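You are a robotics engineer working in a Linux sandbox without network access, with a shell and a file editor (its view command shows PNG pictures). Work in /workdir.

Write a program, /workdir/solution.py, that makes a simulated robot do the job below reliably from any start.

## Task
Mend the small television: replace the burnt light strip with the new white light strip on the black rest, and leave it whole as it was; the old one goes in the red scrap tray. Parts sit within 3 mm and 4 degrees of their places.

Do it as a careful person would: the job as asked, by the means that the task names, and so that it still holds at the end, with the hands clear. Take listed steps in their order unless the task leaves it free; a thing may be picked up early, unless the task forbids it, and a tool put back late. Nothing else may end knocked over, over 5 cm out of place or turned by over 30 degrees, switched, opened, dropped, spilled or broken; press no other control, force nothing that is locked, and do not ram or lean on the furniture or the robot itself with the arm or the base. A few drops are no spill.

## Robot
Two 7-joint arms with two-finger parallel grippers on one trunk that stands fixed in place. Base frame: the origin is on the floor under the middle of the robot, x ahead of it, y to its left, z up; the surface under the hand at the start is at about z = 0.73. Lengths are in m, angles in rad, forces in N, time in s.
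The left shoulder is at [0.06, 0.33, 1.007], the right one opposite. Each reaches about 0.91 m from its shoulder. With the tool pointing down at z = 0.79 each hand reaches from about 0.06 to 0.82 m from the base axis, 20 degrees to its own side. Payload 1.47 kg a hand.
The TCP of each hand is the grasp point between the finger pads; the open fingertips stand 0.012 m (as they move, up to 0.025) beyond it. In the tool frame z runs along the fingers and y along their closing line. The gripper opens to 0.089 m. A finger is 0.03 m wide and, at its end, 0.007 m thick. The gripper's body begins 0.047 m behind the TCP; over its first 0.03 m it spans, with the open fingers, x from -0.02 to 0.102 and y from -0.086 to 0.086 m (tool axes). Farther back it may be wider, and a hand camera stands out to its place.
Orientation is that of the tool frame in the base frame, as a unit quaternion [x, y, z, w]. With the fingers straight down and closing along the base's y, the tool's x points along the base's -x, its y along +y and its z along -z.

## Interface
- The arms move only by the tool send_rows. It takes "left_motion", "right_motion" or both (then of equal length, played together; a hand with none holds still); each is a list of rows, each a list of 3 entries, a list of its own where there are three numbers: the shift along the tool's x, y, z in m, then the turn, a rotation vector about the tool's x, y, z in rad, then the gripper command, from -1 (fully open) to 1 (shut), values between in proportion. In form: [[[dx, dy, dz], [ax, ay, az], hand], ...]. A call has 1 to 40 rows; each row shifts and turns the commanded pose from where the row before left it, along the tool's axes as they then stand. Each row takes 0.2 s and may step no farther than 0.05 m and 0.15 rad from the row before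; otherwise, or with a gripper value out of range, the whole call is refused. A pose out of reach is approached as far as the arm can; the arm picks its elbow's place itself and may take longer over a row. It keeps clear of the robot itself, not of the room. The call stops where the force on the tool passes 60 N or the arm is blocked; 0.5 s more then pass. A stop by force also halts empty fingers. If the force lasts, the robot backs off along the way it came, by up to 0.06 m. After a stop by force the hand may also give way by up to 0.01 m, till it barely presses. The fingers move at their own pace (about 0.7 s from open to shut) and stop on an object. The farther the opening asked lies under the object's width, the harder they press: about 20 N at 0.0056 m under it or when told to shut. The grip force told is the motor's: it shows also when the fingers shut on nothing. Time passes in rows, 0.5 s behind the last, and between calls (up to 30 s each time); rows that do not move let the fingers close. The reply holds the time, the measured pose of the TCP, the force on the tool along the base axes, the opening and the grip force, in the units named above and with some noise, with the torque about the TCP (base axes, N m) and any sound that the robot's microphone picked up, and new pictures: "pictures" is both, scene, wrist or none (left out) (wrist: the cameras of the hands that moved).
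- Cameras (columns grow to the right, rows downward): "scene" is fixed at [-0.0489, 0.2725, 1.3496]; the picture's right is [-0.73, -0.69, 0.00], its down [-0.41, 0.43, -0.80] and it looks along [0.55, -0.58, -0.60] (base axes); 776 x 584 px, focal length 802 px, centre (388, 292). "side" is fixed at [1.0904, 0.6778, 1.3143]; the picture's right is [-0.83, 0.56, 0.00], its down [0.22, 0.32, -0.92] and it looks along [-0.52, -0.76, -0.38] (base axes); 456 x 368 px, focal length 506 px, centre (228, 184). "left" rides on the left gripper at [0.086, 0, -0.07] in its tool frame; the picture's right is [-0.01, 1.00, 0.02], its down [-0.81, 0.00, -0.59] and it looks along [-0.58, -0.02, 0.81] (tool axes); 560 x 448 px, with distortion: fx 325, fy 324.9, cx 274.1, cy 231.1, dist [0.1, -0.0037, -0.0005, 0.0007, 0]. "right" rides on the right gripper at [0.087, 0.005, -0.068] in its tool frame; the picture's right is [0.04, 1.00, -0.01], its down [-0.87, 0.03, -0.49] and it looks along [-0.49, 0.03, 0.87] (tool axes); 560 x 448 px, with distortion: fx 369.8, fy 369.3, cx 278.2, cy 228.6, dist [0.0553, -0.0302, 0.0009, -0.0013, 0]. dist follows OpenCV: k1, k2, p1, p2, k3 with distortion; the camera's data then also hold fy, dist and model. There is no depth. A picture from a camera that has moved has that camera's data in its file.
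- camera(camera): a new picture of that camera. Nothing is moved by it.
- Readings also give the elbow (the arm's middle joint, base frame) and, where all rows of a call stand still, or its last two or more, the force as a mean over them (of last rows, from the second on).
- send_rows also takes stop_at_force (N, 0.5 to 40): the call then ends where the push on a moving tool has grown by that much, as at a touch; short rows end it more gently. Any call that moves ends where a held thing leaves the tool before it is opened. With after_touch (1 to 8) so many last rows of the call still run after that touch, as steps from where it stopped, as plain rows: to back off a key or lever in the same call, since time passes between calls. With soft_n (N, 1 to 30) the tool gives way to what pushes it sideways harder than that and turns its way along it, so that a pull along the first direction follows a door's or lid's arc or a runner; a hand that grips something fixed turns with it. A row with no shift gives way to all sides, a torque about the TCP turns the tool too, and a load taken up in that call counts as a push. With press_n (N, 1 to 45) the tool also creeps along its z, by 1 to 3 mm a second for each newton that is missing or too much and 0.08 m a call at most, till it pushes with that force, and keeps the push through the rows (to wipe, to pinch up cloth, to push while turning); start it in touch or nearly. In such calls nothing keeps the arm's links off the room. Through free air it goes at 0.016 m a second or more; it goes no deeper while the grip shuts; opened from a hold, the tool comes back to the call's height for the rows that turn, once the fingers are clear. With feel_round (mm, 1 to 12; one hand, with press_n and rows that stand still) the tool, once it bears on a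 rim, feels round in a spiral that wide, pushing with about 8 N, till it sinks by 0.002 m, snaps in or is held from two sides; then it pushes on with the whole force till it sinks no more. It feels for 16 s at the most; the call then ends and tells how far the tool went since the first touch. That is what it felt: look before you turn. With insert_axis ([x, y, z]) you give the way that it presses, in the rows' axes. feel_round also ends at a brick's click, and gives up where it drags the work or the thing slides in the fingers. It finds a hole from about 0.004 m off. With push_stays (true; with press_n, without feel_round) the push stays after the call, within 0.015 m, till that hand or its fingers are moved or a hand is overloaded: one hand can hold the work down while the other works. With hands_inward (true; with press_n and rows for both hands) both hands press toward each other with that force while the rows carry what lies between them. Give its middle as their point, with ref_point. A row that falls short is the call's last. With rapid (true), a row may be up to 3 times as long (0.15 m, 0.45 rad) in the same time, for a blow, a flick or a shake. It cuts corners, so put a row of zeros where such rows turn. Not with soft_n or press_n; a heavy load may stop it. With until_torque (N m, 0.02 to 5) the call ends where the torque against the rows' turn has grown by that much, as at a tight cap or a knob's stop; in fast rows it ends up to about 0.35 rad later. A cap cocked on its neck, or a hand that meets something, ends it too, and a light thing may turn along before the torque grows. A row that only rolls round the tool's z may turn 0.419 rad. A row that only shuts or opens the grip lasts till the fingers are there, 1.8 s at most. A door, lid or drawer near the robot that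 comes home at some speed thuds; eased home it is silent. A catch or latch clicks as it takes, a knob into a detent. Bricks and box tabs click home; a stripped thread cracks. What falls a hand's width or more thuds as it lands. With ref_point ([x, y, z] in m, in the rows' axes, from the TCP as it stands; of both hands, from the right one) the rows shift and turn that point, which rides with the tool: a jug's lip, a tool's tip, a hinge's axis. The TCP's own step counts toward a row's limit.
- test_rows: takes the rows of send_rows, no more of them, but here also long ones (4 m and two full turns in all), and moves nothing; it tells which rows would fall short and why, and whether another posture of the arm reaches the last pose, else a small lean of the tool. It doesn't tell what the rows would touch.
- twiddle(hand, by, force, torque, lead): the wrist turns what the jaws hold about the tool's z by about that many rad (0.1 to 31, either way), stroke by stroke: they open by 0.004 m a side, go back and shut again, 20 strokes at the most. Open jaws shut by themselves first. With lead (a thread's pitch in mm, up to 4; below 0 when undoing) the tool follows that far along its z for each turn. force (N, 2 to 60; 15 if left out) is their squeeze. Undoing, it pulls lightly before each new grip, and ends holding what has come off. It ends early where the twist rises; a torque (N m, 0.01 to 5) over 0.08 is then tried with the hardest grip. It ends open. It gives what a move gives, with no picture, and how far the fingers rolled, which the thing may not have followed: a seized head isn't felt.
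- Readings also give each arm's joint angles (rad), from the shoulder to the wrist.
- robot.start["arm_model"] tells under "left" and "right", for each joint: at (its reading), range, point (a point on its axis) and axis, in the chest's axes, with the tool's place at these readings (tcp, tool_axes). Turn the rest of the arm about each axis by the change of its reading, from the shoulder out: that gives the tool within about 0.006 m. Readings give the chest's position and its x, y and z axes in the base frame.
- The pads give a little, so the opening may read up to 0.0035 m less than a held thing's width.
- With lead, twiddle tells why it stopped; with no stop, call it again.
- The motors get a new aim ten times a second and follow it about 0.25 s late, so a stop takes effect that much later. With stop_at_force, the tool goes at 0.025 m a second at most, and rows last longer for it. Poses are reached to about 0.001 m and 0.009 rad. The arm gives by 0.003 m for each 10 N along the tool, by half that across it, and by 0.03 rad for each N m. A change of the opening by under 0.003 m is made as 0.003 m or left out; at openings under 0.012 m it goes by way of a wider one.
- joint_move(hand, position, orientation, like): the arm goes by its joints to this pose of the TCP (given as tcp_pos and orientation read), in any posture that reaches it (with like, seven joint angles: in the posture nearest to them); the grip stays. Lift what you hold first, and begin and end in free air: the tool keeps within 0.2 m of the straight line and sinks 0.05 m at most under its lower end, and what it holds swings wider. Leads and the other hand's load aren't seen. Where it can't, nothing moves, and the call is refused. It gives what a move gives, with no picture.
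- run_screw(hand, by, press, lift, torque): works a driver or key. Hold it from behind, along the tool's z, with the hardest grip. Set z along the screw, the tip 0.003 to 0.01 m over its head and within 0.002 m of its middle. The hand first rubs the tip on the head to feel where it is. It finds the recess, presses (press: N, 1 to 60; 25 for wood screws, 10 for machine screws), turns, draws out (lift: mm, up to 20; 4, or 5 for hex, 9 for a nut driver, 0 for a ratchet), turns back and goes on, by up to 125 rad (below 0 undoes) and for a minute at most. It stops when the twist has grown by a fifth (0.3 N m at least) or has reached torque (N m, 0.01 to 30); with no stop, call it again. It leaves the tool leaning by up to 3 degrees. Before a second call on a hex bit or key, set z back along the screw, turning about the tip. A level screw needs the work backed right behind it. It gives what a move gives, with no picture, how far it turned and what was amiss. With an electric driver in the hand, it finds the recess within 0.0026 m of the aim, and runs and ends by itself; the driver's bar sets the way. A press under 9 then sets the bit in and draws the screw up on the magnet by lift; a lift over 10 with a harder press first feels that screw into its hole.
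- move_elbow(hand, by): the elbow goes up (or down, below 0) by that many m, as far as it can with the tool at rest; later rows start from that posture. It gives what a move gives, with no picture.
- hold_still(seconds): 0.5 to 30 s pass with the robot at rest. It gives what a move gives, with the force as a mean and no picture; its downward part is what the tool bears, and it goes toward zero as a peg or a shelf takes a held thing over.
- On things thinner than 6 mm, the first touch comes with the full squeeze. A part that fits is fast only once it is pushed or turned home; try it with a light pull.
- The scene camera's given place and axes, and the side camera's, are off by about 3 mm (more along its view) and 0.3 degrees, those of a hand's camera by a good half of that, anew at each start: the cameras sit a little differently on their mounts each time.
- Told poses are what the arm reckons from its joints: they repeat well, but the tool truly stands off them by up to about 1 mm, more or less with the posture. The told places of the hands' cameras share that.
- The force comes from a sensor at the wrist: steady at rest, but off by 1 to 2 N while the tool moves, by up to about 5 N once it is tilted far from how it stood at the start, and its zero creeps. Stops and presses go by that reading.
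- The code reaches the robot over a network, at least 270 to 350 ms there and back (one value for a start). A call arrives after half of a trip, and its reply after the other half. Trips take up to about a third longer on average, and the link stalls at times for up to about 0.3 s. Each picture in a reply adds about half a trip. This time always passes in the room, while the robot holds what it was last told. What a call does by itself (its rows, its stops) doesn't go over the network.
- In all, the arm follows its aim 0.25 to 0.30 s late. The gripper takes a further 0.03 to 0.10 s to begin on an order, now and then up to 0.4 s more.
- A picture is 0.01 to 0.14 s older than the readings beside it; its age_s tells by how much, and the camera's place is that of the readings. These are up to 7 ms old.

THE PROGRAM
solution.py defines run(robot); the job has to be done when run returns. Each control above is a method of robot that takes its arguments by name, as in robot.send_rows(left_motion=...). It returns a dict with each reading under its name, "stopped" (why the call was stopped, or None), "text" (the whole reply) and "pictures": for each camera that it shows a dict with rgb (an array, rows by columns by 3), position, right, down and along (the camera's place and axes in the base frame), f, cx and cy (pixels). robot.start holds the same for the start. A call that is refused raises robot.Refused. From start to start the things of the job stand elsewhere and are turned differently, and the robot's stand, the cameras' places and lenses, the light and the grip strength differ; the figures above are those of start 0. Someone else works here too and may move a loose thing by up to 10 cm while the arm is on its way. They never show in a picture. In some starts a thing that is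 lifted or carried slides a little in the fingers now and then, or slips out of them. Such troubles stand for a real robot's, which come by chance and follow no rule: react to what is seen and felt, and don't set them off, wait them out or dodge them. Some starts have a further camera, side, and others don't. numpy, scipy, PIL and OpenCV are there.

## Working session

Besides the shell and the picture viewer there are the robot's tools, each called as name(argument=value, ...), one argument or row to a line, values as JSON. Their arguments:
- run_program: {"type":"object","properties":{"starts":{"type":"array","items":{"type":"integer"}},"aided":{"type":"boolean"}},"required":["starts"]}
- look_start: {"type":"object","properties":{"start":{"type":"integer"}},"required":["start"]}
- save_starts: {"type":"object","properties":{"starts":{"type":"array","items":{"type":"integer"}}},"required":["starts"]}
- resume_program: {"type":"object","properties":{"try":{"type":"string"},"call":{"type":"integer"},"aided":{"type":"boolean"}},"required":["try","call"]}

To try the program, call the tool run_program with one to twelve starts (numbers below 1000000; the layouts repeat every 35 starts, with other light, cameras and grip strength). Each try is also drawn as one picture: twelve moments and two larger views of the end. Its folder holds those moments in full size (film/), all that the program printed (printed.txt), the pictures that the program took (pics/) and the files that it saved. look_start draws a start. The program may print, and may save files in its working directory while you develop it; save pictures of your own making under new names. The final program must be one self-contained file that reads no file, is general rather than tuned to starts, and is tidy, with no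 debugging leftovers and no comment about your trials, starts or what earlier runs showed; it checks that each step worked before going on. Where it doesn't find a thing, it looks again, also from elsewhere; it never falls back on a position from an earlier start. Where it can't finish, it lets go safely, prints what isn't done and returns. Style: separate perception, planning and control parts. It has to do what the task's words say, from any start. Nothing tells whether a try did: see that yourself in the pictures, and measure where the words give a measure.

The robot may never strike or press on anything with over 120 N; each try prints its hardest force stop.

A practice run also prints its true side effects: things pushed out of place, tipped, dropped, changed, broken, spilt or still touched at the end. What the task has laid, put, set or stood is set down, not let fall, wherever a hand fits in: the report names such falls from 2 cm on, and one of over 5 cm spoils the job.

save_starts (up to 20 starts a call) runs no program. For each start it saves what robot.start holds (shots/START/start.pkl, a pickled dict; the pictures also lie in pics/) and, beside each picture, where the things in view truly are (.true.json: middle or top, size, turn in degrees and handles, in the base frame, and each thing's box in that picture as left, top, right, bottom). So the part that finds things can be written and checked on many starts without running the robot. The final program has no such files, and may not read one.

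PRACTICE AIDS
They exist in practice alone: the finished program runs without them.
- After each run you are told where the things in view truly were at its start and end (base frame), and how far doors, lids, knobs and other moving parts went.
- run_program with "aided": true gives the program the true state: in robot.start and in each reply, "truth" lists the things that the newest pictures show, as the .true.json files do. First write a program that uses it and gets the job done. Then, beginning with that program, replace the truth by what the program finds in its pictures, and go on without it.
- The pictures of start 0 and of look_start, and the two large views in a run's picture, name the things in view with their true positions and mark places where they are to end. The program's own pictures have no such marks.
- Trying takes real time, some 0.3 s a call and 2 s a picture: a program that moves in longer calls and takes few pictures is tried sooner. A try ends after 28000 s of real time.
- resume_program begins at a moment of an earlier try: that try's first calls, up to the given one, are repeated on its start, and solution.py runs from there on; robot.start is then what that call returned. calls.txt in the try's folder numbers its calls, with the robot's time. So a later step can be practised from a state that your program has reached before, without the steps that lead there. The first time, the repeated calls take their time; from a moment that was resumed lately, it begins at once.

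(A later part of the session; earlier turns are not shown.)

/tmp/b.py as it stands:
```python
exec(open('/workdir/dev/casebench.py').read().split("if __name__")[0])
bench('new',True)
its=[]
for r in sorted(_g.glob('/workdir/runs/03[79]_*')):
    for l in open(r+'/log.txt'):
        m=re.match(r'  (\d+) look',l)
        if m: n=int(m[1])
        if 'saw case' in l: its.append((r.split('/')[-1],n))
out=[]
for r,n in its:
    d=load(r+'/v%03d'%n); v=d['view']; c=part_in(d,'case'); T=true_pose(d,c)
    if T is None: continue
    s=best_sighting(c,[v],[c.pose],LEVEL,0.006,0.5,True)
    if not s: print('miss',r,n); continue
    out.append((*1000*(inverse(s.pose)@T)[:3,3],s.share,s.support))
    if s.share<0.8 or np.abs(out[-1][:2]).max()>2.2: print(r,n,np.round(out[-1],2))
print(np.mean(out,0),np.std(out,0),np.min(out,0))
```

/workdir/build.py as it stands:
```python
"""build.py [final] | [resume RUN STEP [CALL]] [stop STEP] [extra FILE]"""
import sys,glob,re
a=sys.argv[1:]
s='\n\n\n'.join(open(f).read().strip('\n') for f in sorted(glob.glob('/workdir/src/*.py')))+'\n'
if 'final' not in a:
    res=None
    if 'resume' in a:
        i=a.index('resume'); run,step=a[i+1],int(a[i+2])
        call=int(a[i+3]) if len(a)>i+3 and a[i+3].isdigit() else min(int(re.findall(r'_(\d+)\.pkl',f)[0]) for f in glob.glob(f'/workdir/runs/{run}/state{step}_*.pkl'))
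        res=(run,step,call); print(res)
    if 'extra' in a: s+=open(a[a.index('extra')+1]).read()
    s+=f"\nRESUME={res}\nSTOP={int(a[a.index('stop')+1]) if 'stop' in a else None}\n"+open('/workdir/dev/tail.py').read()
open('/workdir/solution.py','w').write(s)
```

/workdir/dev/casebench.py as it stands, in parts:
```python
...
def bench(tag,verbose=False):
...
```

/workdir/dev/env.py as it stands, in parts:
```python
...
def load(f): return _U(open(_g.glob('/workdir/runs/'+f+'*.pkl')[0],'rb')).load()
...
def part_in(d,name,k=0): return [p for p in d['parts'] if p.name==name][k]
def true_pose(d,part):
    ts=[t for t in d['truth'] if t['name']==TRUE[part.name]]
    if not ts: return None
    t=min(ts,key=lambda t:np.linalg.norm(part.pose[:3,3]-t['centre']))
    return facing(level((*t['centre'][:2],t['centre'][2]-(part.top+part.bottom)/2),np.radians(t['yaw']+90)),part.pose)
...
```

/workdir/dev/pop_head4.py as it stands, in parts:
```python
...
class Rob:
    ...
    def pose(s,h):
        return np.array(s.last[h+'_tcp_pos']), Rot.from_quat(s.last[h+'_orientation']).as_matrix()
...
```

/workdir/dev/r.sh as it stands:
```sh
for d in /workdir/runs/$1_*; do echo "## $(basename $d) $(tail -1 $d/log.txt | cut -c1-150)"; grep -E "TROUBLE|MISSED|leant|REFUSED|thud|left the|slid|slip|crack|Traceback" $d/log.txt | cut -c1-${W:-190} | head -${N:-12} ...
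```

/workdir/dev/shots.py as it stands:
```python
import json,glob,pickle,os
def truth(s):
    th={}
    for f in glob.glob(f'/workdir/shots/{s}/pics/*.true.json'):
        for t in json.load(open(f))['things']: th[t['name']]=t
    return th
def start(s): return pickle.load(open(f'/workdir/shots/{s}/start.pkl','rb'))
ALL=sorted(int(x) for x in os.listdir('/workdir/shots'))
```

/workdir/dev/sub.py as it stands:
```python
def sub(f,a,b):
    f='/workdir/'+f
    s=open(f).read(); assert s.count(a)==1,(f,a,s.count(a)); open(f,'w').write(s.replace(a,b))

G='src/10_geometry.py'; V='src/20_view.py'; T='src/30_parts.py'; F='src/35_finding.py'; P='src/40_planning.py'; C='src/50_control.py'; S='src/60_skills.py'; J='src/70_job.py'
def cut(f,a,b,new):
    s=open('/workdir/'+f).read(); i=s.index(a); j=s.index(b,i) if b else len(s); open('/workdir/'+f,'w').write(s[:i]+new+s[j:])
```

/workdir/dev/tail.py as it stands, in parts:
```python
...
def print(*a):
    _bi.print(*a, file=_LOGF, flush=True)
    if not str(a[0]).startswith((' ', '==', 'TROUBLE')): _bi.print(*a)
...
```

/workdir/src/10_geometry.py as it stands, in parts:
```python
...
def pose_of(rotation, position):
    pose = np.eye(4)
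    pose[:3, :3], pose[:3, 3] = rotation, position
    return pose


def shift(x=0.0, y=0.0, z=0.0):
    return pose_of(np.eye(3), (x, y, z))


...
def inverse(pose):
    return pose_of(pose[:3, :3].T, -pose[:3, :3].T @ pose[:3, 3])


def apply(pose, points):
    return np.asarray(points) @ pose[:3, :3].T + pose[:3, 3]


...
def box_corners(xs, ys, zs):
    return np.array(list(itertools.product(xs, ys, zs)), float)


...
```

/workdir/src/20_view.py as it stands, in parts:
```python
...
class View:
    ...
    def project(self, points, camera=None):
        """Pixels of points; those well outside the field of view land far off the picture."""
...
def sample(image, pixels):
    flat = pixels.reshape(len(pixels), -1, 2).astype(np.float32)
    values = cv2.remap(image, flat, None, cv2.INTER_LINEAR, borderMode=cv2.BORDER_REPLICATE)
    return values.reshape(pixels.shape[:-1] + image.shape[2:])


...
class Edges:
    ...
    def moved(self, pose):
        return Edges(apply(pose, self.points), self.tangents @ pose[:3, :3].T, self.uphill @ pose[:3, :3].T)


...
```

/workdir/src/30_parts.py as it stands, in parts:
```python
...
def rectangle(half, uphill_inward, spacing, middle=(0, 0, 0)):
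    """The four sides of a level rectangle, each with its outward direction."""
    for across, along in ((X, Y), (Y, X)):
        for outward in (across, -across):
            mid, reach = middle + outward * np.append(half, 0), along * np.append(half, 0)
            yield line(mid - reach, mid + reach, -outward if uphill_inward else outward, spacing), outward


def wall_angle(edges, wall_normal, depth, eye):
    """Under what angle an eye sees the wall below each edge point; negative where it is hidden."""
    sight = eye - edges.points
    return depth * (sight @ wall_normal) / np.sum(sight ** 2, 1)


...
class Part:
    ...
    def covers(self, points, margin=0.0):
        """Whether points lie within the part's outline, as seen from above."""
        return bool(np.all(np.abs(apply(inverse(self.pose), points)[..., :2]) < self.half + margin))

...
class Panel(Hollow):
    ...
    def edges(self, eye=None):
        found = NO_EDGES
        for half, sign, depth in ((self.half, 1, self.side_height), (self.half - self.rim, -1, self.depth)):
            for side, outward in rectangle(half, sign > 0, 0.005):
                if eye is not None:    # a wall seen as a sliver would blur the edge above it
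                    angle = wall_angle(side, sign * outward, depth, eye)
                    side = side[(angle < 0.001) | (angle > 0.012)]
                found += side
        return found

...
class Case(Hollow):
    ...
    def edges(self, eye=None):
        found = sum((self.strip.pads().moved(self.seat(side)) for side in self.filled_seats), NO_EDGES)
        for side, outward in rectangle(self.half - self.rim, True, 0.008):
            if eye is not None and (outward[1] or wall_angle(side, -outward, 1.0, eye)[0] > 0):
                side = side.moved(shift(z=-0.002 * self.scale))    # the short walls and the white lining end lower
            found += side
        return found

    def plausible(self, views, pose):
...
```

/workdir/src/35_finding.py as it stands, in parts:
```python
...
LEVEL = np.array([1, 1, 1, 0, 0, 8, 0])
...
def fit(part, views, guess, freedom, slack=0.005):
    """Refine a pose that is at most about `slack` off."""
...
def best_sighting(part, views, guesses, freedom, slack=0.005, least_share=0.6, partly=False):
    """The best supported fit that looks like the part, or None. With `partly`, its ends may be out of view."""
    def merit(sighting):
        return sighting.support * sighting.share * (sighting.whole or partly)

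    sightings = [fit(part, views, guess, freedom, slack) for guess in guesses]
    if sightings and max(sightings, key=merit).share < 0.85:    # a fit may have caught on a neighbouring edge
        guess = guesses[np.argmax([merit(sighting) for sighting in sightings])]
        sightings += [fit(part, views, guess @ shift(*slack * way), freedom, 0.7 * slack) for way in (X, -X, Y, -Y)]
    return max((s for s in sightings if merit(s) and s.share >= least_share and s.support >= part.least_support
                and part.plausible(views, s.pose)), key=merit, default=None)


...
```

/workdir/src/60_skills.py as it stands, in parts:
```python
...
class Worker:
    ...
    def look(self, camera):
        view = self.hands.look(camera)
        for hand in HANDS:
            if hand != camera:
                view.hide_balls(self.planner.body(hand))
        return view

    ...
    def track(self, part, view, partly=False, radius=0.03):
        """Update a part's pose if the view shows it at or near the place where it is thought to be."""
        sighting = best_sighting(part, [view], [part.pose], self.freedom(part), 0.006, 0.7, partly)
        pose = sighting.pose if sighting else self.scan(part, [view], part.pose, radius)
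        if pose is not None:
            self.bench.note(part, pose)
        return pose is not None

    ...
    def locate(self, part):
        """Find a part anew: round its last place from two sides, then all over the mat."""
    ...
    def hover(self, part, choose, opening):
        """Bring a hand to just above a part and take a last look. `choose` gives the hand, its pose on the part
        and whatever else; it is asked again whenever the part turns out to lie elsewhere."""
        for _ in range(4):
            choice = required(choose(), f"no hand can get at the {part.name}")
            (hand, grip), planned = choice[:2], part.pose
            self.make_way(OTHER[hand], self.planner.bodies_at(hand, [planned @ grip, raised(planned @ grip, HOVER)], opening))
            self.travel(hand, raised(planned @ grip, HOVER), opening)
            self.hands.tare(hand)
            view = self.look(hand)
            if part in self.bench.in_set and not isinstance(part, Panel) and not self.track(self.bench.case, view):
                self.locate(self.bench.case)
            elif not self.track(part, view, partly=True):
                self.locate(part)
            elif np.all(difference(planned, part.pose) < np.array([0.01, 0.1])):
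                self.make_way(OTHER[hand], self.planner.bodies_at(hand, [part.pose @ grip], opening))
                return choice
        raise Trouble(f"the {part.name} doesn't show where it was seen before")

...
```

```bash
cd /workdir && python - <<'E'
exec(open('/workdir/dev/env.py').read())
for f in ('039_start20/v166','039_start25/v141','037_start15/v084'):
    d=load(f); v=d['view']; c=part_in(d,'case'); T=true_pose(d,c); T=pose_of(c.pose[:3,:3],(*T[:2,3],c.pose[2,3]))
    eye=apply(inverse(T),v.eye); sg=np.sign(eye[1])
    ys=np.arange(-0.005,0.0081,0.0005)
    print(f,(inverse(T)@c.pose)[:3,3],eye)
    print(np.array([sample(v.rgb,v.project(apply(T,box_corners(np.linspace(-.05,.05,30),(sg*(c.half[1]-c.rim+y),),(-0.002,))))).mean() for y in ys]).round())
    for sl in (0.006,0.004,0.003,0.002):
        s=fit(c,[v],c.pose,LEVEL,sl); print(sl,(inverse(T)@s.pose)[:3,3],s.share,s.support)
E
```

```text
039_start20/v166 [-0.0001  0.0016 -0.    ] [ 0.006  -0.1647  0.1306]
[211. 209. 208. 210. 190. 121. 104. 105. 105. 105. 104.  72.  33.  31.  32.  31.  31.  31.  31.  31.  31.  30.  30.  30.  29.  25.  25.]
0.006 [-0.0002 -0.0005 -0.0001] 0.59375 66
0.004 [-0.0002  0.0028 -0.    ] 1.0 82
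0.003 [-0.0002  0.0028 -0.    ] 1.0 82
0.002 [-0.0002  0.0028 -0.    ] 1.0 82
039_start25/v141 [ 0.0006 -0.0006  0.    ] [-0.0007  0.1756  0.1309]
[132. 128. 125. 121. 118. 117. 120. 117. 106. 102. 102. 102. 102. 100.  83.  57.  45.  44.  43.  41.  40.  39.  38.  36.  34.  33.  32.]
0.006 [ 0.0002  0.0021 -0.    ] 0.5882352941176471 67
0.004 [ 0.0002 -0.0013 -0.    ] 0.90625 77
0.003 [ 0.0002 -0.0013 -0.    ] 0.90625 77
0.002 [ 0.0002 -0.0013 -0.    ] 0.90625 77
037_start15/v084 [ 0.0003 -0.0002  0.    ] [-0.0022  0.1636  0.1289]
[117. 115. 113. 111. 108. 106. 104. 104. 110. 105.  97.  97.  98.  98.  97.  84.  63.  58.  57.  57.  56.  55.  54.  53.  52.  51.  50.]
0.006 [0.0004 0.0027 0.0002] 0.6 62
0.004 [ 0.0004 -0.0002  0.0001] 0.9333333333333333 72
0.003 [ 0.0004 -0.0002  0.0001] 0.9333333333333333 72
0.002 [ 0.0004 -0.0002  0.0001] 0.9333333333333333 72
```

```bash
cd /workdir && python - <<'E'
exec(open('dev/sub.py').read())
sub(F,"        sightings += [fit(part, views, guess @ shift(*slack * way), freedom, 0.7 * slack) for way in (X, -X, Y, -Y)]\n",
"        sightings += [fit(part, views, guess @ shift(*0.7 * slack * way), freedom, 0.55 * slack) for way in (0 * X, X, -X, Y, -Y)]\n")
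E
cat >> /tmp/b.py <<'E'
E
sed -i 's/or np.abs(out\[-1\]\[:2\]).max()>2.2//' /tmp/b.py; export OMP_NUM_THREADS=1; python /tmp/b.py > /tmp/o1.txt & sleep 4; cp src/30_parts.py /tmp/30.bak; python - <<'E'
exec(open('dev/sub.py').read())
cut(T,"        for side, outward in rectangle(self.half - self.rim, True, 0.008):","        return found",'''        for side, outward in rectangle(self.half - self.rim, True, 0.008):
            from_outside = eye is not None and wall_angle(side, outward, 1.0, eye)[0] > 0
            if eye is not None and (outward[1] or not from_outside):
                side = side.moved(shift(z=-0.002 * self.scale))    # the short walls and the white lining end lower
            found += side[::2] + side[1::2].moved(shift(*self.rim * outward)) if from_outside else side
''')
E
python /tmp/b.py; wait; echo; cat /tmp/o1.txt
```

```text
    039_start18 9 138 [-1.3  -0.23 -0.01  0.68]
    039_start18 9 176 [-0.46 -0.01  0.14  0.74]
    039_start20 10 166 [-1.68  0.02  0.28  1.  ]
    039_start22 9 142 [ 0.25 -0.23 -0.03  0.67]
    039_start22 10 155 [ 1.3  -0.8  -0.44  1.  ]
    039_start23 9 156 [1.59 0.69 0.48 1.  ]
new 44 mean [ 0.13 -0.06 -0.07  0.96] sd [0.7  0.48 0.68 0.08] max [1.68 1.09 1.93 1.  ] min share 0.67
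037_start10 76 [ 0.13  1.33  1.48  0.73 83.  ]
miss 037_start15 69
037_start15 84 [-0.47  0.25  0.42  0.67 64.  ]
037_start15 171 [ 0.74  0.89  0.75  0.76 59.  ]
039_start18 138 [ 0.02  1.41 -0.08  0.68 71.  ]
039_start21 189 [  1.92  -0.36   0.81   0.79 170.  ]
039_start22 142 [ 0.04  1.73  1.28  0.67 63.  ]
[  0.1602  -0.1637   0.6007   0.9792 109.1136] [ 0.6745  1.161   0.7654  0.0506 46.2418] [-3.2878 -4.1627 -1.1914  0.6667 27.    ]

    037_start8 9 146 [1.36 0.85 0.36 0.97]
    039_start20 10 166 [-1.41 -0.02  0.23  1.  ]
    039_start22 10 155 [ 1.3  -0.8  -0.44  1.  ]
    039_start23 9 156 [1.59 0.69 0.48 1.  ]
new 44 mean [ 0.29 -0.07 -0.07  0.98] sd [0.63 0.47 0.68 0.03] max [1.59 1.09 1.83 1.  ] min share 0.87
miss 037_start15 69
[  0.1771  -0.1568   0.5718   0.9832 109.3149] [ 0.6923  1.1175  0.7827  0.0347 46.1364] [-3.0282 -4.0875 -2.4127  0.8333 27.    ]
```

```bash
cd /workdir && cp /tmp/30.bak src/30_parts.py && python - <<'E'
exec(open('dev/sub.py').read())
sub(S,'''            view = self.look(hand)
            if part in self.bench.in_set and not isinstance(part, Panel) and not self.track(self.bench.case, view):
                self.locate(self.bench.case)
''','''            view, case = self.look(hand), self.bench.case
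            if not isinstance(part, Panel) and case.covers(planned[:3, 3]) and not self.track(case, view):
                self.locate(case)
''')
E
python build.py
```

```text
(no output)
```

run_program(
  starts=[15,18,25,27,28,29,30,31,32,33,34,4321],
  aided=true,
)

```text
start 15: the program ran to its end; ended at 489 s after 245 calls; force stops 0; side effects: none; picture: runs/040_start15/film.png
truly, at the start (base frame, m): small television case middle [0.706, 0.135, 0.749], turned -58.0 degrees; white light strip middle [0.528, 0.066, 0.747], turned 128.0 degrees; silver-framed screen middle [0.706, 0.135, 0.775], turned -58.0 degrees; scrap top [0.677, -0.186, 0.734], turned -54.0 degrees; black rest middle [0.522, 0.088, 0.737], turned -55.0 degrees; red scrap tray middle [0.677, -0.186, 0.741], turned -54.0 degrees; red valve middle [0.545, 0.617, 0.772], turned -79.0 degrees
truly, at the end (base frame, m): small television case middle [0.709, 0.133, 0.749], turned -58.0 degrees; white light strip middle [0.678, 0.114, 0.747], turned 122.0 degrees; silver-framed screen middle [0.709, 0.133, 0.775], turned -58.0 degrees; burnt light strip middle [0.678, -0.187, 0.739], turned -54.0 degrees; scrap top [0.677, -0.186, 0.734], turned -54.0 degrees; red valve middle [0.545, 0.617, 0.772], turned -79.0 degrees; black rest middle [0.522, 0.088, 0.737], turned -55.0 degrees
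END call 245 t489 cpu 33

start 18: the program ran to its end; ended at 547 s after 269 calls; force stops 0; side effects: none; picture: runs/040_start18/film.png
truly, at the start (base frame, m): small television case middle [0.591, 0.029, 0.748], turned -94.0 degrees; white light strip middle [0.461, 0.09, 0.746], turned -101.0 degrees; silver-framed screen middle [0.591, 0.029, 0.776], turned -94.0 degrees; scrap top [0.433, -0.202, 0.733], turned -88.0 degrees; red scrap tray middle [0.433, -0.202, 0.74], turned -88.0 degrees; black rest middle [0.461, 0.09, 0.735], turned -101.0 degrees
truly, at the end (base frame, m): small television case middle [0.592, 0.028, 0.748], turned -94.0 degrees; white light strip middle [0.63, 0.025, 0.746], turned -94.0 degrees; silver-framed screen middle [0.592, 0.028, 0.776], turned -94.0 degrees; burnt light strip middle [0.433, -0.202, 0.738], turned -90.0 degrees; scrap top [0.433, -0.202, 0.733], turned -88.0 degrees; red scrap tray middle [0.433, -0.202, 0.74], turned -88.0 degrees; black rest middle [0.461, 0.09, 0.735], turned -101.0 degrees
Couldn't put back the diffuser: the diffuser isn't between the fingers.
Couldn't put back the diffuser: the screen is nowhere to be seen.
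END call 269 t547 cpu 49

start 25: the program ran to its end; ended at 458 s after 217 calls; force stops 0; side effects: none; picture: runs/040_start25/film.png
truly, at the start (base frame, m): small television case middle [0.555, 0.124, 0.752], turned -79.0 degrees; white light strip middle [0.4, 0.194, 0.748], turned -92.0 degrees; silver-framed screen middle [0.555, 0.124, 0.781], turned -79.0 degrees; scrap top [0.405, -0.216, 0.736], turned -85.0 degrees; black rest middle [0.4, 0.194, 0.737], turned -92.0 degrees; red scrap tray middle [0.405, -0.216, 0.743], turned -85.0 degrees; red valve middle [0.618, 0.58, 0.768], turned -131.0 degrees
truly, at the end (base frame, m): small television case middle [0.554, 0.124, 0.752], turned -79.0 degrees; white light strip middle [0.515, 0.116, 0.749], turned -79.0 degrees; silver-framed screen middle [0.554, 0.124, 0.781], turned -79.0 degrees; burnt light strip middle [0.406, -0.214, 0.741], turned -85.0 degrees; scrap top [0.405, -0.216, 0.736], turned -85.0 degrees; red scrap tray middle [0.405, -0.216, 0.743], turned -85.0 degrees; black rest middle [0.4, 0.194, 0.737], turned -92.0 degrees
END call 217 t458 cpu 44

start 27: the program ran to its end; ended at 568 s after 312 calls; force stops 0; side effects: none; picture: runs/040_start27/film.png
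truly, at the start (base frame, m): small television case middle [0.682, 0.142, 0.752], turned -78.0 degrees; white light strip middle [0.53, 0.17, 0.749], turned -79.0 degrees; silver-framed screen middle [0.682, 0.142, 0.779], turned -78.0 degrees; scrap top [0.59, -0.103, 0.737], turned -77.0 degrees; red scrap tray middle [0.59, -0.103, 0.744], turned -77.0 degrees; black rest middle [0.517, 0.187, 0.739], turned -69.0 degrees
truly, at the end (base frame, m): small television case middle [0.678, 0.144, 0.752], turned -79.0 degrees; white light strip middle [0.715, 0.151, 0.75], turned -79.0 degrees; silver-framed screen middle [0.678, 0.144, 0.779], turned -79.0 degrees; burnt light strip middle [0.59, -0.103, 0.742], turned -77.0 degrees; scrap top [0.59, -0.103, 0.737], turned -77.0 degrees; black rest middle [0.517, 0.187, 0.739], turned -69.0 degrees
Couldn't put back the diffuser: the diffuser doesn't go into its seat.
END call 312 t568 cpu 36

start 28: the program ran to its end; ended at 521 s after 243 calls; force stops 0; side effects: none; picture: runs/040_start28/film.png
truly, at the start (base frame, m): small television case middle [0.459, 0.036, 0.751], turned -78.0 degrees; white light strip middle [0.308, 0.153, 0.75], turned 98.0 degrees; silver-framed screen middle [0.459, 0.036, 0.777], turned -78.0 degrees; scrap top [0.266, -0.237, 0.737], turned -95.0 degrees; black rest middle [0.303, 0.129, 0.739], turned -97.0 degrees; red scrap tray middle [0.266, -0.237, 0.743], turned -95.0 degrees; backlight leaflet middle [0.726, 0.073, 0.859], turned -99.0 degrees; red valve middle [0.609, 0.524, 0.775], turned -113.0 degrees
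truly, at the end (base frame, m): small television case middle [0.459, 0.036, 0.751], turned -76.0 degrees; white light strip middle [0.494, 0.044, 0.749], turned 105.0 degrees; silver-framed screen middle [0.459, 0.036, 0.777], turned -76.0 degrees; burnt light strip middle [0.266, -0.238, 0.741], turned -94.0 degrees; scrap top [0.266, -0.237, 0.737], turned -95.0 degrees; red scrap tray middle [0.266, -0.237, 0.743], turned -95.0 degrees; black rest middle [0.303, 0.129, 0.739], turned -97.0 degrees; red valve middle [0.609, 0.524, 0.775], turned -113.0 degrees
END call 243 t521 cpu 65

start 29: the program ran to its end; ended at 306 s after 126 calls; force stops 0; side effects: none; picture: runs/040_start29/film.png
truly, at the start (base frame, m): small television case middle [0.631, 0.009, 0.742], turned -86.0 degrees; white light strip middle [0.451, 0.133, 0.74], turned -53.0 degrees; silver-framed screen middle [0.631, 0.009, 0.768], turned -86.0 degrees; scrap top [0.498, -0.156, 0.728], turned -73.0 degrees; black rest middle [0.451, 0.133, 0.73], turned -53.0 degrees; red scrap tray middle [0.498, -0.156, 0.734], turned -73.0 degrees
truly, at the end (base frame, m): small television case middle [0.631, 0.01, 0.742], turned -86.0 degrees; white light strip middle [0.451, 0.133, 0.74], turned -53.0 degrees; silver-framed screen middle [0.632, 0.01, 0.769], turned -86.0 degrees; scrap top [0.498, -0.156, 0.728], turned -73.0 degrees; black rest middle [0.451, 0.133, 0.73], turned -53.0 degrees; red scrap tray middle [0.498, -0.156, 0.734], turned -73.0 degrees
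Couldn't take off the screen: the screen isn't between the fingers.
Couldn't take off the screen: the screen is nowhere to be seen.
Couldn't take off the screen: the screen is nowhere to be seen.
Couldn't take off the screen: the screen is nowhere to be seen.
Couldn't take off the screen: the screen is nowhere to be seen.
Not done: take off the screen; take off the diffuser; tell which strip is burnt; pull the first post; pull the second post; put the burnt strip in the scrap tray; fit the new strip; press on the first post; press on the second post; put back the diffuser; put back the screen; click the screen home
END call 126 t305 cpu 92

start 30: the program ran to its end; ended at 557 s after 249 calls; force stops 0; side effects: none; picture: runs/040_start30/film.png
truly, at the start (base frame, m): small television case middle [0.736, -0.178, 0.754], turned -108.0 degrees; white light strip middle [0.583, -0.002, 0.752], turned -122.0 degrees; silver-framed screen middle [0.736, -0.178, 0.782], turned -108.0 degrees; scrap top [0.545, -0.309, 0.739], turned -88.0 degrees; red scrap tray middle [0.545, -0.309, 0.746], turned -88.0 degrees; black rest middle [0.583, -0.002, 0.741], turned -122.0 degrees
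truly, at the end (base frame, m): small television case middle [0.735, -0.178, 0.754], turned -108.0 degrees; white light strip middle [0.699, -0.167, 0.752], turned -108.0 degrees; silver-framed screen middle [0.735, -0.178, 0.782], turned -108.0 degrees; burnt light strip middle [0.545, -0.309, 0.744], turned -88.0 degrees; scrap top [0.545, -0.309, 0.739], turned -88.0 degrees; red scrap tray middle [0.545, -0.309, 0.746], turned -88.0 degrees
Couldn't take off the screen: the screen isn't between the fingers.
Couldn't take off the screen: something keeps the fingers from the screen.
END call 249 t557 cpu 95

start 31: the program ran to its end; ended at 394 s after 186 calls; force stops 0; side effects: none; picture: runs/040_start31/film.png
truly, at the start (base frame, m): small television case middle [0.569, 0.086, 0.748], turned -80.0 degrees; white light strip middle [0.394, 0.115, 0.744], turned 93.0 degrees; silver-framed screen middle [0.569, 0.086, 0.773], turned -80.0 degrees; scrap top [0.447, -0.168, 0.734], turned -83.0 degrees; black rest middle [0.401, 0.094, 0.736], turned -62.0 degrees; red scrap tray middle [0.447, -0.168, 0.74], turned -83.0 degrees; backlight leaflet middle [0.801, 0.12, 0.855], turned -71.0 degrees
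truly, at the end (base frame, m): small television case middle [0.57, 0.087, 0.748], turned -80.0 degrees; white light strip middle [0.604, 0.092, 0.746], turned -80.0 degrees; white light strip middle [0.404, 0.125, 0.739], turned 81.0 degrees; white diffuser panel middle [0.498, 0.362, 0.765], turned -80.0 degrees; silver-framed screen middle [0.498, 0.36, 0.744], turned -80.0 degrees; blue support post middle [0.597, 0.134, 0.752], turned -80.0 degrees; blue support post middle [0.612, 0.052, 0.752], turned -80.0 degrees; blue support post middle [0.556, 0.159, 0.75], turned -80.0 degrees; blue support post middle [0.583, 0.015, 0.75], turned -80.0 degrees; burnt light strip middle [0.448, -0.167, 0.738], turned -83.0 degrees; scrap top [0.447, -0.168, 0.734], turned -83.0 degrees; red scrap tray middle [0.447, -0.168, 0.74], turned -83.0 degrees; black rest middle [0.409, 0.102, 0.736], turned -68.0 degrees
Couldn't fit the new strip: the new strip isn't between the fingers.
Couldn't fit the new strip: the new strip isn't between the fingers.
Couldn't fit the new strip: the new strip isn't between the fingers.
Couldn't fit the new strip: the new strip isn't between the fingers.
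Couldn't fit the new strip: the new strip isn't between the fingers.
Not done: fit the new strip; press on the first post; press on the second post; put back the diffuser; put back the screen; click the screen home
END call 186 t394 cpu 38

start 32: the program ran to its end; ended at 497 s after 242 calls; force stops 0; side effects: none; picture: runs/040_start32/film.png
truly, at the start (base frame, m): small television case middle [0.6, -0.442, 0.757], turned -131.0 degrees; white light strip middle [0.546, -0.132, 0.755], turned 63.0 degrees; silver-framed screen middle [0.6, -0.442, 0.784], turned -131.0 degrees; scrap top [0.323, -0.48, 0.742], turned -123.0 degrees; red scrap tray middle [0.323, -0.48, 0.749], turned -123.0 degrees; black rest middle [0.552, -0.145, 0.744], turned -111.0 degrees
truly, at the end (base frame, m): small television case middle [0.603, -0.439, 0.757], turned -133.0 degrees; white light strip middle [0.576, -0.414, 0.754], turned 47.0 degrees; silver-framed screen middle [0.603, -0.439, 0.784], turned -133.0 degrees; burnt light strip middle [0.323, -0.481, 0.746], turned -123.0 degrees; scrap top [0.323, -0.48, 0.742], turned -123.0 degrees; red scrap tray middle [0.323, -0.48, 0.749], turned -123.0 degrees; black rest middle [0.552, -0.145, 0.744], turned -111.0 degrees
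END call 242 t497 cpu 37

start 33: the program ran to its end; ended at 469 s after 217 calls; force stops 0; side effects: none; picture: runs/040_start33/film.png
truly, at the start (base frame, m): small television case middle [0.533, -0.004, 0.746], turned -95.0 degrees; white light strip middle [0.367, 0.015, 0.743], turned -116.0 degrees; silver-framed screen middle [0.533, -0.004, 0.774], turned -95.0 degrees; scrap top [0.363, -0.286, 0.731], turned -85.0 degrees; red scrap tray middle [0.363, -0.286, 0.738], turned -85.0 degrees; black rest middle [0.367, 0.015, 0.733], turned -116.0 degrees; backlight leaflet middle [0.763, 0.038, 0.853], turned -99.0 degrees
truly, at the end (base frame, m): small television case middle [0.532, -0.004, 0.746], turned -95.0 degrees; white light strip middle [0.572, -0.008, 0.744], turned -95.0 degrees; silver-framed screen middle [0.532, -0.004, 0.774], turned -95.0 degrees; burnt light strip middle [0.364, -0.284, 0.736], turned -85.0 degrees; scrap top [0.363, -0.286, 0.731], turned -85.0 degrees; red scrap tray middle [0.363, -0.286, 0.738], turned -85.0 degrees; black rest middle [0.367, 0.015, 0.733], turned -116.0 degrees
END call 217 t469 cpu 46

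start 34: the program ran to its end; ended at 579 s after 261 calls; force stops 0; side effects: none; picture: runs/040_start34/film.png
truly, at the start (base frame, m): small television case middle [0.63, 0.034, 0.741], turned -77.0 degrees; white light strip middle [0.451, 0.074, 0.738], turned 101.0 degrees; silver-framed screen middle [0.63, 0.034, 0.77], turned -77.0 degrees; scrap top [0.545, -0.265, 0.725], turned -79.0 degrees; red scrap tray middle [0.545, -0.265, 0.732], turned -79.0 degrees; black rest middle [0.449, 0.063, 0.727], turned -73.0 degrees
truly, at the end (base frame, m): small television case middle [0.63, 0.035, 0.741], turned -78.0 degrees; white light strip middle [0.592, 0.027, 0.738], turned 102.0 degrees; silver-framed screen middle [0.63, 0.035, 0.77], turned -78.0 degrees; burnt light strip middle [0.546, -0.265, 0.73], turned -78.0 degrees; scrap top [0.546, -0.265, 0.725], turned -79.0 degrees; red scrap tray middle [0.546, -0.265, 0.732], turned -79.0 degrees
Couldn't press on the second post: it doesn't click.
END call 261 t579 cpu 31

start 4321: the program ran to its end; ended at 451 s after 227 calls; force stops 0; side effects: none; picture: runs/040_start4321/film.png
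truly, at the start (base frame, m): small television case middle [0.628, -0.162, 0.743], turned -108.0 degrees; white light strip middle [0.423, -0.071, 0.737], turned 82.0 degrees; silver-framed screen middle [0.628, -0.162, 0.771], turned -108.0 degrees; scrap top [0.372, -0.337, 0.728], turned -102.0 degrees; red scrap tray middle [0.372, -0.337, 0.735], turned -102.0 degrees; black rest middle [0.441, -0.075, 0.73], turned -87.0 degrees
truly, at the end (base frame, m): small television case middle [0.627, -0.163, 0.743], turned -109.0 degrees; white light strip middle [0.664, -0.175, 0.741], turned 70.0 degrees; silver-framed screen middle [0.627, -0.163, 0.771], turned -109.0 degrees; burnt light strip middle [0.373, -0.339, 0.733], turned -102.0 degrees; scrap top [0.372, -0.337, 0.728], turned -102.0 degrees; red scrap tray middle [0.372, -0.337, 0.735], turned -102.0 degrees; black rest middle [0.441, -0.075, 0.73], turned -86.0 degrees
END call 227 t451 cpu 35
```

```bash
cd /workdir && N=14 sh dev/r.sh 040 | grep -v "MISSED screen.* 0.79  \]" | cut -c1-160; grep -B22 -A8 -m1 TROUBLE runs/040_start18/log.txt | cut -c1-220
```

```text
## 040_start15 END call 245 t489 cpu 33
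scr 37.2, scr 0.6, dif 0.3, pos -0.3, pos -0.4, bur -0.3, new -0.3, pos 2.1, pos 4.1, dif -2.8, scr 2.4, 
## 040_start18 END call 269 t547 cpu 49
     MISSED scrap tray [ 0.4329 -0.2017  0.7518] [2.1 0.  0. ] size 0.9906 n166 0.56 moved [ 0.8 -4.2  0. ] ERR [-0.1  0.3  0.9] 0.1
  178 send_ l17 t378 p[0.5307, 0.2109, 0.8277] F[-0.5, 1.0, -0.1] w0.0000 q3=0.07 q7=-0.30 ['stopped in row 7 (left hand): the held thing left the tool; the com
TROUBLE put back the diffuser -> the diffuser isn't between the fingers
     MISSED diffuser [0.5708 0.2743 0.7748] [57.9 -0.4  0.1] size 0.9938 n33 0.17 moved [ 1.1 -0.4 -0.7] ERR [ -9.2 -33.7  -0.7] -10.1
     MISSED screen [0.5816 0.3213 0.7685] [69.9 -6.3 -0.9] size 0.9938 n99 0.27 moved [-3.8  1.1  9.9] ERR [-4.8 -1.3 10.2] -1.1
     MISSED screen [0.5753 0.3267 0.7562] [68.7 -1.  -2.4] size 0.9938 n158 0.50 moved [ 2.8  8.2 -2.4] ERR [-10.3   5.2  -2.2] -2.3
     MISSED screen [0.568  0.3104 0.7839] [67.9 -0.9 -4.1] size 0.9938 n154 0.52 moved [-6.8 -7.2 25.3] ERR [-17.1 -11.2  25.5] -3.1
     MISSED screen [0.5827 0.3214 0.7638] [70.  -2.7 -2.4] size 0.9938 n133 0.76 moved [-1.7 -0.9  5.2] ERR [-3.  -0.5  5.4] -1.0
     MISSED screen [0.6109 0.0278 0.747 ] [-4.2  1.1 -0.4] size 0.9938 n127 0.95 moved [ 10.2  -0.2 -11.6] ERR [  25.2 -293.3  -11.4] -75.2
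     MISSED screen [ 0.4155 -0.0148  0.7565] [66.   0.7  1.1] size 0.9938 n78 0.30 moved [-26.7 220.3  -2.1] ERR [-170.7 -335.5   -1.9] -5.0
     MISSED screen [0.5744 0.3085 0.7586] [68.2 -0.1  0.1] size 0.9938 n117 1.00 moved [ 4.3  0.6 -0. ] ERR [-11.7 -12.5   0.2] -2.8
     MISSED screen [ 0.7627 -0.1354  0.7892] [-5.3  0.2  0. ] size 0.9938 n72 0.27 moved [187.7  28.6  30.6] ERR [ 176.8 -456.4   30.8] -76.3
     MISSED screen [0.5824 0.3216 0.7653] [70.4 -4.  -0.4] size 0.9938 n122 0.80 moved [ 4.6 15.4  6.7] ERR [-3.9 -0.4  6.9] -0.6
scr 31.0, scr -0.5, dif 1.9, pos 0.3, pos -0.6, bur 0.4, new 0.6, pos 3.4, pos 3.1, dif 0.8, scr -0.1, 
## 040_start25 END call 217 t458 cpu 44
scr 32.9, scr -0.5, dif -0.0, pos 0.7, pos 0.3, bur -0.6, new -0.1, pos 3.8, pos 2.9, dif 1.5, scr 1.0, 
## 040_start27 END call 312 t568 cpu 36
     MISSED scrap tray [ 0.5874 -0.1069  0.753 ] [12.8  0.   0. ] size 0.9885 n186 0.49 moved [-1.6 -2.6  0. ] ERR [-2.6 -3.9 -1.8] -0.2
     MISSED scrap tray [ 0.583  -0.0738  0.753 ] [12.8 -0.  -0. ] size 0.9777 n63 0.14 moved [-0.4  3.6 -0. ] ERR [-7.  29.2 -1.8] -0.2
     MISSED scrap tray [0.7474 0.183  0.753 ] [11.8 -0.  -0. ] size 0.9734 n59 0.55 moved [0.7 1.7 0. ] ERR [157.4 286.   -1.8] -1.2
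     MISSED scrap tray [ 0.5692 -0.024   0.753 ] [12.9  0.  -0. ] size 0.9758 n57 0.15 moved [-6.4  3.9 -0. ] ERR [-20.8  79.   -1.8] -0.1
     MISSED scrap tray [0.5645 0.005  0.753 ] [12.9  0.   0. ] size 0.9749 n49 0.18 moved [-16.9  85.3   0. ] ERR [-25.5 108.   -1.8] -0.1
TROUBLE put back the diffuser -> the diffuser doesn't go into its seat
scr 32.0, scr 1.5, dif 1.5, pos -1.2, pos -0.8, bur 2.1, new -0.8, pos 4.3, pos 3.3, dif 5.0, dif 7.8, dif 7.5, dif 7.8, dif 8.6, dif 7.4, dif 9.2, dif 9.0, dif
## 040_start28 END call 243 t521 cpu 65
     MISSED scrap tray [0.6399 0.0158 0.7522] [-6.4  0.  -0. ] size 0.9745 n41 0.12 moved [  -8.2 -118.    -0. ] ERR [373.9 252.8  -1.2] -1.4
     MISSED scrap tray [ 0.2827 -0.2455  0.7522] [-4.5  0.  -0. ] size 0.8915 n60 0.54 moved [ 6.6  3.1 -0. ] ERR [16.7 -8.5 -1.2] 0.5
     MISSED new strip [0.314  0.1131 0.7471] [ 7.7 -0.4 -0. ] size 0.9441 n101 0.53 moved [0.3 0.  0.6] ERR [  6.1 -39.8  -0.2] -0.3
     MISSED new strip [0.3141 0.1127 0.7477] [ 7.7  0.  -0.3] size 0.9441 n101 0.56 moved [-0.1  0.8  1.3] ERR [  6.1 -40.3   0.4] -0.3
scr 37.0, scr 1.0, dif 0.9, pos -0.6, pos -1.0, bur 0.9, new 0.6, pos 4.7, pos 5.4, dif 0.9, scr 0.7, 
## 040_start29 END call 126 t305 cpu 92
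     MISSED new strip [0.476  0.0992 0.7384] [36.6  0.5  0.1] size 0.9564 n252 0.47 moved [-0.8  1.4  1.1] ERR [ 24.9 -33.8   1.1] -0.4
  42 send_ l5 t100 p[0.5564, 0.0057, 0.8075] F[-0.3, 0.07, 0.16] w0.0000 q3=0.11 q7=-0.85 ['stopped in row 5 (left hand): the held thing left the tool; the comm
TROUBLE take off the screen -> the screen isn't between the fingers
     MISSED screen [0.631  0.0129 0.8042] [4.4 4.7 3.3] size 0.9564 n63 0.15 moved [ 0.5  1.  -4.8] ERR [ 0.1  3.8 21.4] 0.4
     MISSED screen [ 0.6339 -0.0225  0.8006] [4.3 2.2 5.5] size 0.9564 n72 0.47 moved [ 1.2 -7.  -8.5] ERR [  2.4 -31.2  17.8] 0.3
     MISSED screen [0.5955 0.0442 0.8101] [-85.4   5.4  -1.8] size 0.9564 n58 0.36 moved [-2.1 -3.3 -1.8] ERR [-36.9  32.9  27.3] -89.4
     MISSED screen [0.608  0.055  0.8047] [-86.1   4.3   0.5] size 0.9564 n73 0.38 moved [-11.3  -2.   -7.2] ERR [-23.8  44.   21.9] 89.9
     MISSED screen [0.6069 0.0413 0.809 ] [ 4.5 -0.2  1.4] size 0.9564 n126 0.54 moved [63.2  6.7  3.9] ERR [-25.2  31.6  26.1] 0.5
     MISSED screen [0.4385 0.1634 0.8099] [-166.3    2.     0.9] size 0.9564 n124 0.30 moved [-5.3 21.2 -1.9] ERR [-194.   153.1   27. ] 9.7
     MISSED screen [0.7766 0.0617 0.8126] [-175.7   -1.4    0.8] size 0.9564 n91 0.26 moved [-2.4 21.6  0.7] ERR [144.9  51.5  29.7] 0.3
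     MISSED screen [0.4678 0.0107 0.8106] [-174.3    2.7   -2. ] size 0.9564 n111 0.29 moved [ 3.2 -5.4 -1.3] ERR [-164.9    1.1   27.7] 1.7
     MISSED screen [0.7842 0.0551 0.8222] [-175.7   -2.1   -0.3] size 0.9564 n75 0.32 moved [-2.5 49.5 10.4] ERR [152.7  45.2  39.4] 0.3
TROUBLE take off the screen -> the screen is nowhere to be seen
     MISSED screen [0.5951 0.0441 0.8081] [-85.8   5.2  -3.1] size 0.9564 n66 0.43 moved [-2.5 -3.4 -3.7] ERR [-37.5  32.8  25.3] -89.8
scr 31.1, 
## 040_start30 END call 249 t557 cpu 95
  41 send_ r17 t112 p[0.6393, -0.2277, 0.8607] F[0.3, 0.0, -0.1] w0.0000 q3=-0.11 q7=-0.70 ['stopped in row 9 (right hand): the held thing left the tool; the co
TROUBLE take off the screen -> the screen isn't between the fingers
     MISSED diffuser [ 0.7339 -0.1769  0.7854] [-17.5   0.2   0.1] size 1.0111 n67 0.69 moved [-2.  -0.3 -0.6] ERR [-1.   1.2 -0.2] -0.5
     MISSED diffuser [ 0.7339 -0.1768  0.7853] [-17.5   0.2   0.1] size 1.0111 n65 0.67 moved [ 1.6 -0.3 -0.7] ERR [-1.1  1.2 -0.2] -0.5
     MISSED screen [ 0.7093 -0.27    0.8152] [-44.6   0.3  -0.7] size 1.0111 n25 0.26 moved [-0.2 -1.4 -0.1] ERR [ -6.7 -44.2   0.5] -12.6
TROUBLE take off the screen -> something keeps the fingers from the screen
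scr 32.1, scr 0.5, dif 0.0, pos 0.7, pos 0.4, bur 0.2, new 0.2, pos 4.3, pos 4.7, dif -0.2, scr 0.8, 
## 040_start31 END call 186 t394 cpu 38
TROUBLE fit the new strip -> the new strip isn't between the fingers
     MISSED new strip [0.391  0.1122 0.7425] [ 4.1 -0.   1.6] size 0.9119 n45 0.29 moved [-2.3 -2.4  3.5] ERR [11.1 -3.8  2.1] 0.1
TROUBLE fit the new strip -> the new strip isn't between the fingers
     MISSED new strip [0.3781 0.116  0.7383] [ 2.7 -0.7  1.1] size 0.9119 n35 0.15 moved [-0.4  1.  -0.7] ERR [-18.9  -2.1  -2.1] 0.7
TROUBLE fit the new strip -> the new strip isn't between the fingers
     MISSED new strip [0.3963 0.1177 0.7366] [-0.1 -0.3  0.5] size 0.9119 n33 0.22 moved [-0.2  0.5 -2.4] ERR [-17.7  -3.3  -3.8] 3.9
TROUBLE fit the new strip -> the new strip isn't between the fingers
TROUBLE fit the new strip -> the new strip isn't between the fingers
scr 23.8, scr -6.0, dif -5.6, pos 1.8, pos 2.2, bur -5.3, 
## 040_start32 END call 242 t497 cpu 37
scr 36.3, scr -1.3, dif -0.8, pos 0.9, pos 1.1, bur -0.1, new 0.3, pos 3.7, pos 4.4, dif -1.0, scr 1.0, 
## 040_start33 END call 217 t469 cpu 46
scr 29.6, scr -3.0, dif -2.9, pos 1.3, pos 1.4, bur -2.3, new 0.1, pos 3.8, pos 3.5, dif 2.0, scr 1.0, 
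## 040_start34 END call 261 t579 cpu 31
TROUBLE press on the second post -> it doesn't click
scr 31.3, scr -0.6, dif -1.8, pos 0.6, pos 0.8, bur -1.4, new 0.4, pos 6.1, pos 6.1, pos -0.1, pos 4.0, dif 0.4, scr 1.1, 
## 040_start4321 END call 227 t451 cpu 35
scr 29.9, scr -1.5, dif -1.7, pos 1.0, pos 1.0, bur -1.6, new 0.1, pos 0.9, pos 1.6, dif 2.6, dif 1.5, scr 0.8, 
  162 send_ l21 t346 p[0.626, -0.0203, 0.7748] F[-0.02, 0.54, 0.16] w0.0140 q3=-0.04 q7=2.03 
  163 send_ l21 t351 p[0.6258, -0.0196, 0.7726] F[0.01, 0.2, 0.25] w0.0140 q3=-0.06 q7=2.02 ['heard: snap']
  164 send_ l6 t353 p[0.6258, -0.0196, 0.7726] F[0.51, 0.15, -2.17] w0.0140 q3=-0.06 q7=2.02 
  165 send_ l2 t354 p[0.6259, -0.0195, 0.7736] F[-0.33, 0.69, -0.54] w0.0280 q3=-0.06 q7=2.02 
  166 send_ l3 t356 p[0.6261, -0.0191, 0.8331] F[-0.6, 0.7, -0.6] w0.0280 q3=-0.06 q7=2.02 
== step 11 put back the diffuser: call 166 t356 cpu 34
  167 send_ l2 t357 p[0.6259, -0.0191, 0.8751] F[-0.4, 0.7, 0.2] w0.0280 q3=-0.07 q7=2.02 
  168 send_ l2 t358 p[0.6261, -0.0199, 0.8757] F[-0.37, 0.71, 0.0] w0.0308 q3=-0.07 q7=2.02 
  169 joint l t362 p[0.5602, 0.2499, 0.8754] F[-0.4, 0.6, -0.2] w0.0308 q3=0.01 q7=-0.19 
  170 send_ l1 t363 p[0.5609, 0.2495, 0.8533] F[-0.2, 0.6, 0.1] w0.0308 q3=0.01 q7=-0.19 
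  171 joint r t366 p[0.6302, -0.1181, 1.0365] F[0.4, -0.1, 0.1] w0.0296 q3=0.05 q7=1.43 
  172 look right
     saw case [0.5904 0.0273 0.7663] [-4.1 -0.  -0. ] size 0.9938 n204 0.95 moved [-1.7 -0.7 -1.3] ERR [-0.6 -0.7 -0.6] -0.1
  173 look left
     saw diffuser [0.5863 0.3202 0.7762] [70.4 -0.9  0.3] size 0.9938 n114 1.00 moved [0.7 0.  0.2] ERR [ 2.2 -1.   0.8] 0.4
  174 send_ l2 t369 p[0.5608, 0.2496, 0.8122] F[0.0, 0.7, 0.3] w0.0308 q3=0.02 q7=-0.20 
  175 send_ l17 t373 p[0.5611, 0.2498, 0.7903] F[-0.3, 0.8, 0.5] w0.0308 q3=0.02 q7=-0.20 ['touch']
  176 send_ l1 t374 p[0.5611, 0.2498, 0.7915] F[-0.3, 0.8, 0.0] w0.0308 q3=0.02 q7=-0.20 
  177 send_ l2 t376 p[0.5612, 0.2498, 0.7916] F[-0.19, 0.65, 0.14] w0.0088 q3=0.02 q7=-0.20 
  178 send_ l17 t378 p[0.5307, 0.2109, 0.8277] F[-0.5, 1.0, -0.1] w0.0000 q3=0.07 q7=-0.30 ['stopped in row 7 (left hand): the held thing left the tool; the commanded pose is now the measured one']
  179 send_ l2 t380 p[0.5306, 0.2107, 0.8277] F[-0.3, 0.95, 0.12] w0.0308 q3=0.07 q7=-0.30 
  180 send_ l3 t381 p[0.5308, 0.2105, 0.8884] F[0.2, 0.5, 0.3] w0.0308 q3=0.08 q7=-0.30 
TROUBLE put back the diffuser -> the diffuser isn't between the fingers
Couldn't put back the diffuser: the diffuser isn't between the fingers.
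  181 send_ l8 t384 p[0.3587, 0.3103, 1.0701] F[-0.2, 0.6, 0.0] w0.0308 q3=0.01 q7=-0.01 
  182 joint r t386 p[0.3592, -0.3504, 1.0697] F[0.4, 0.2, -0.1] w0.0296 q3=-0.01 q7=1.57 
== step 11 put back the diffuser: call 182 t386 cpu 35
  183 joint l t389 p[0.5301, 0.2379, 0.9638] F[-0.4, 0.5, -0.2] w0.0308 q3=0.05 q7=1.32 
  184 look left
     MISSED diffuser [0.5708 0.2743 0.7748] [57.9 -0.4  0.1] size 0.9938 n33 0.17 moved [ 1.1 -0.4 -0.7] ERR [ -9.2 -33.7  -0.7] -10.1
     saw diffuser [0.5794 0.3068 0.7753] [68.1  0.1  0.2] size 0.9938 n180 1.00 moved [ 0.2  3.7 -0.2] ERR [-0.6 -1.2 -0.1] 0.1
```

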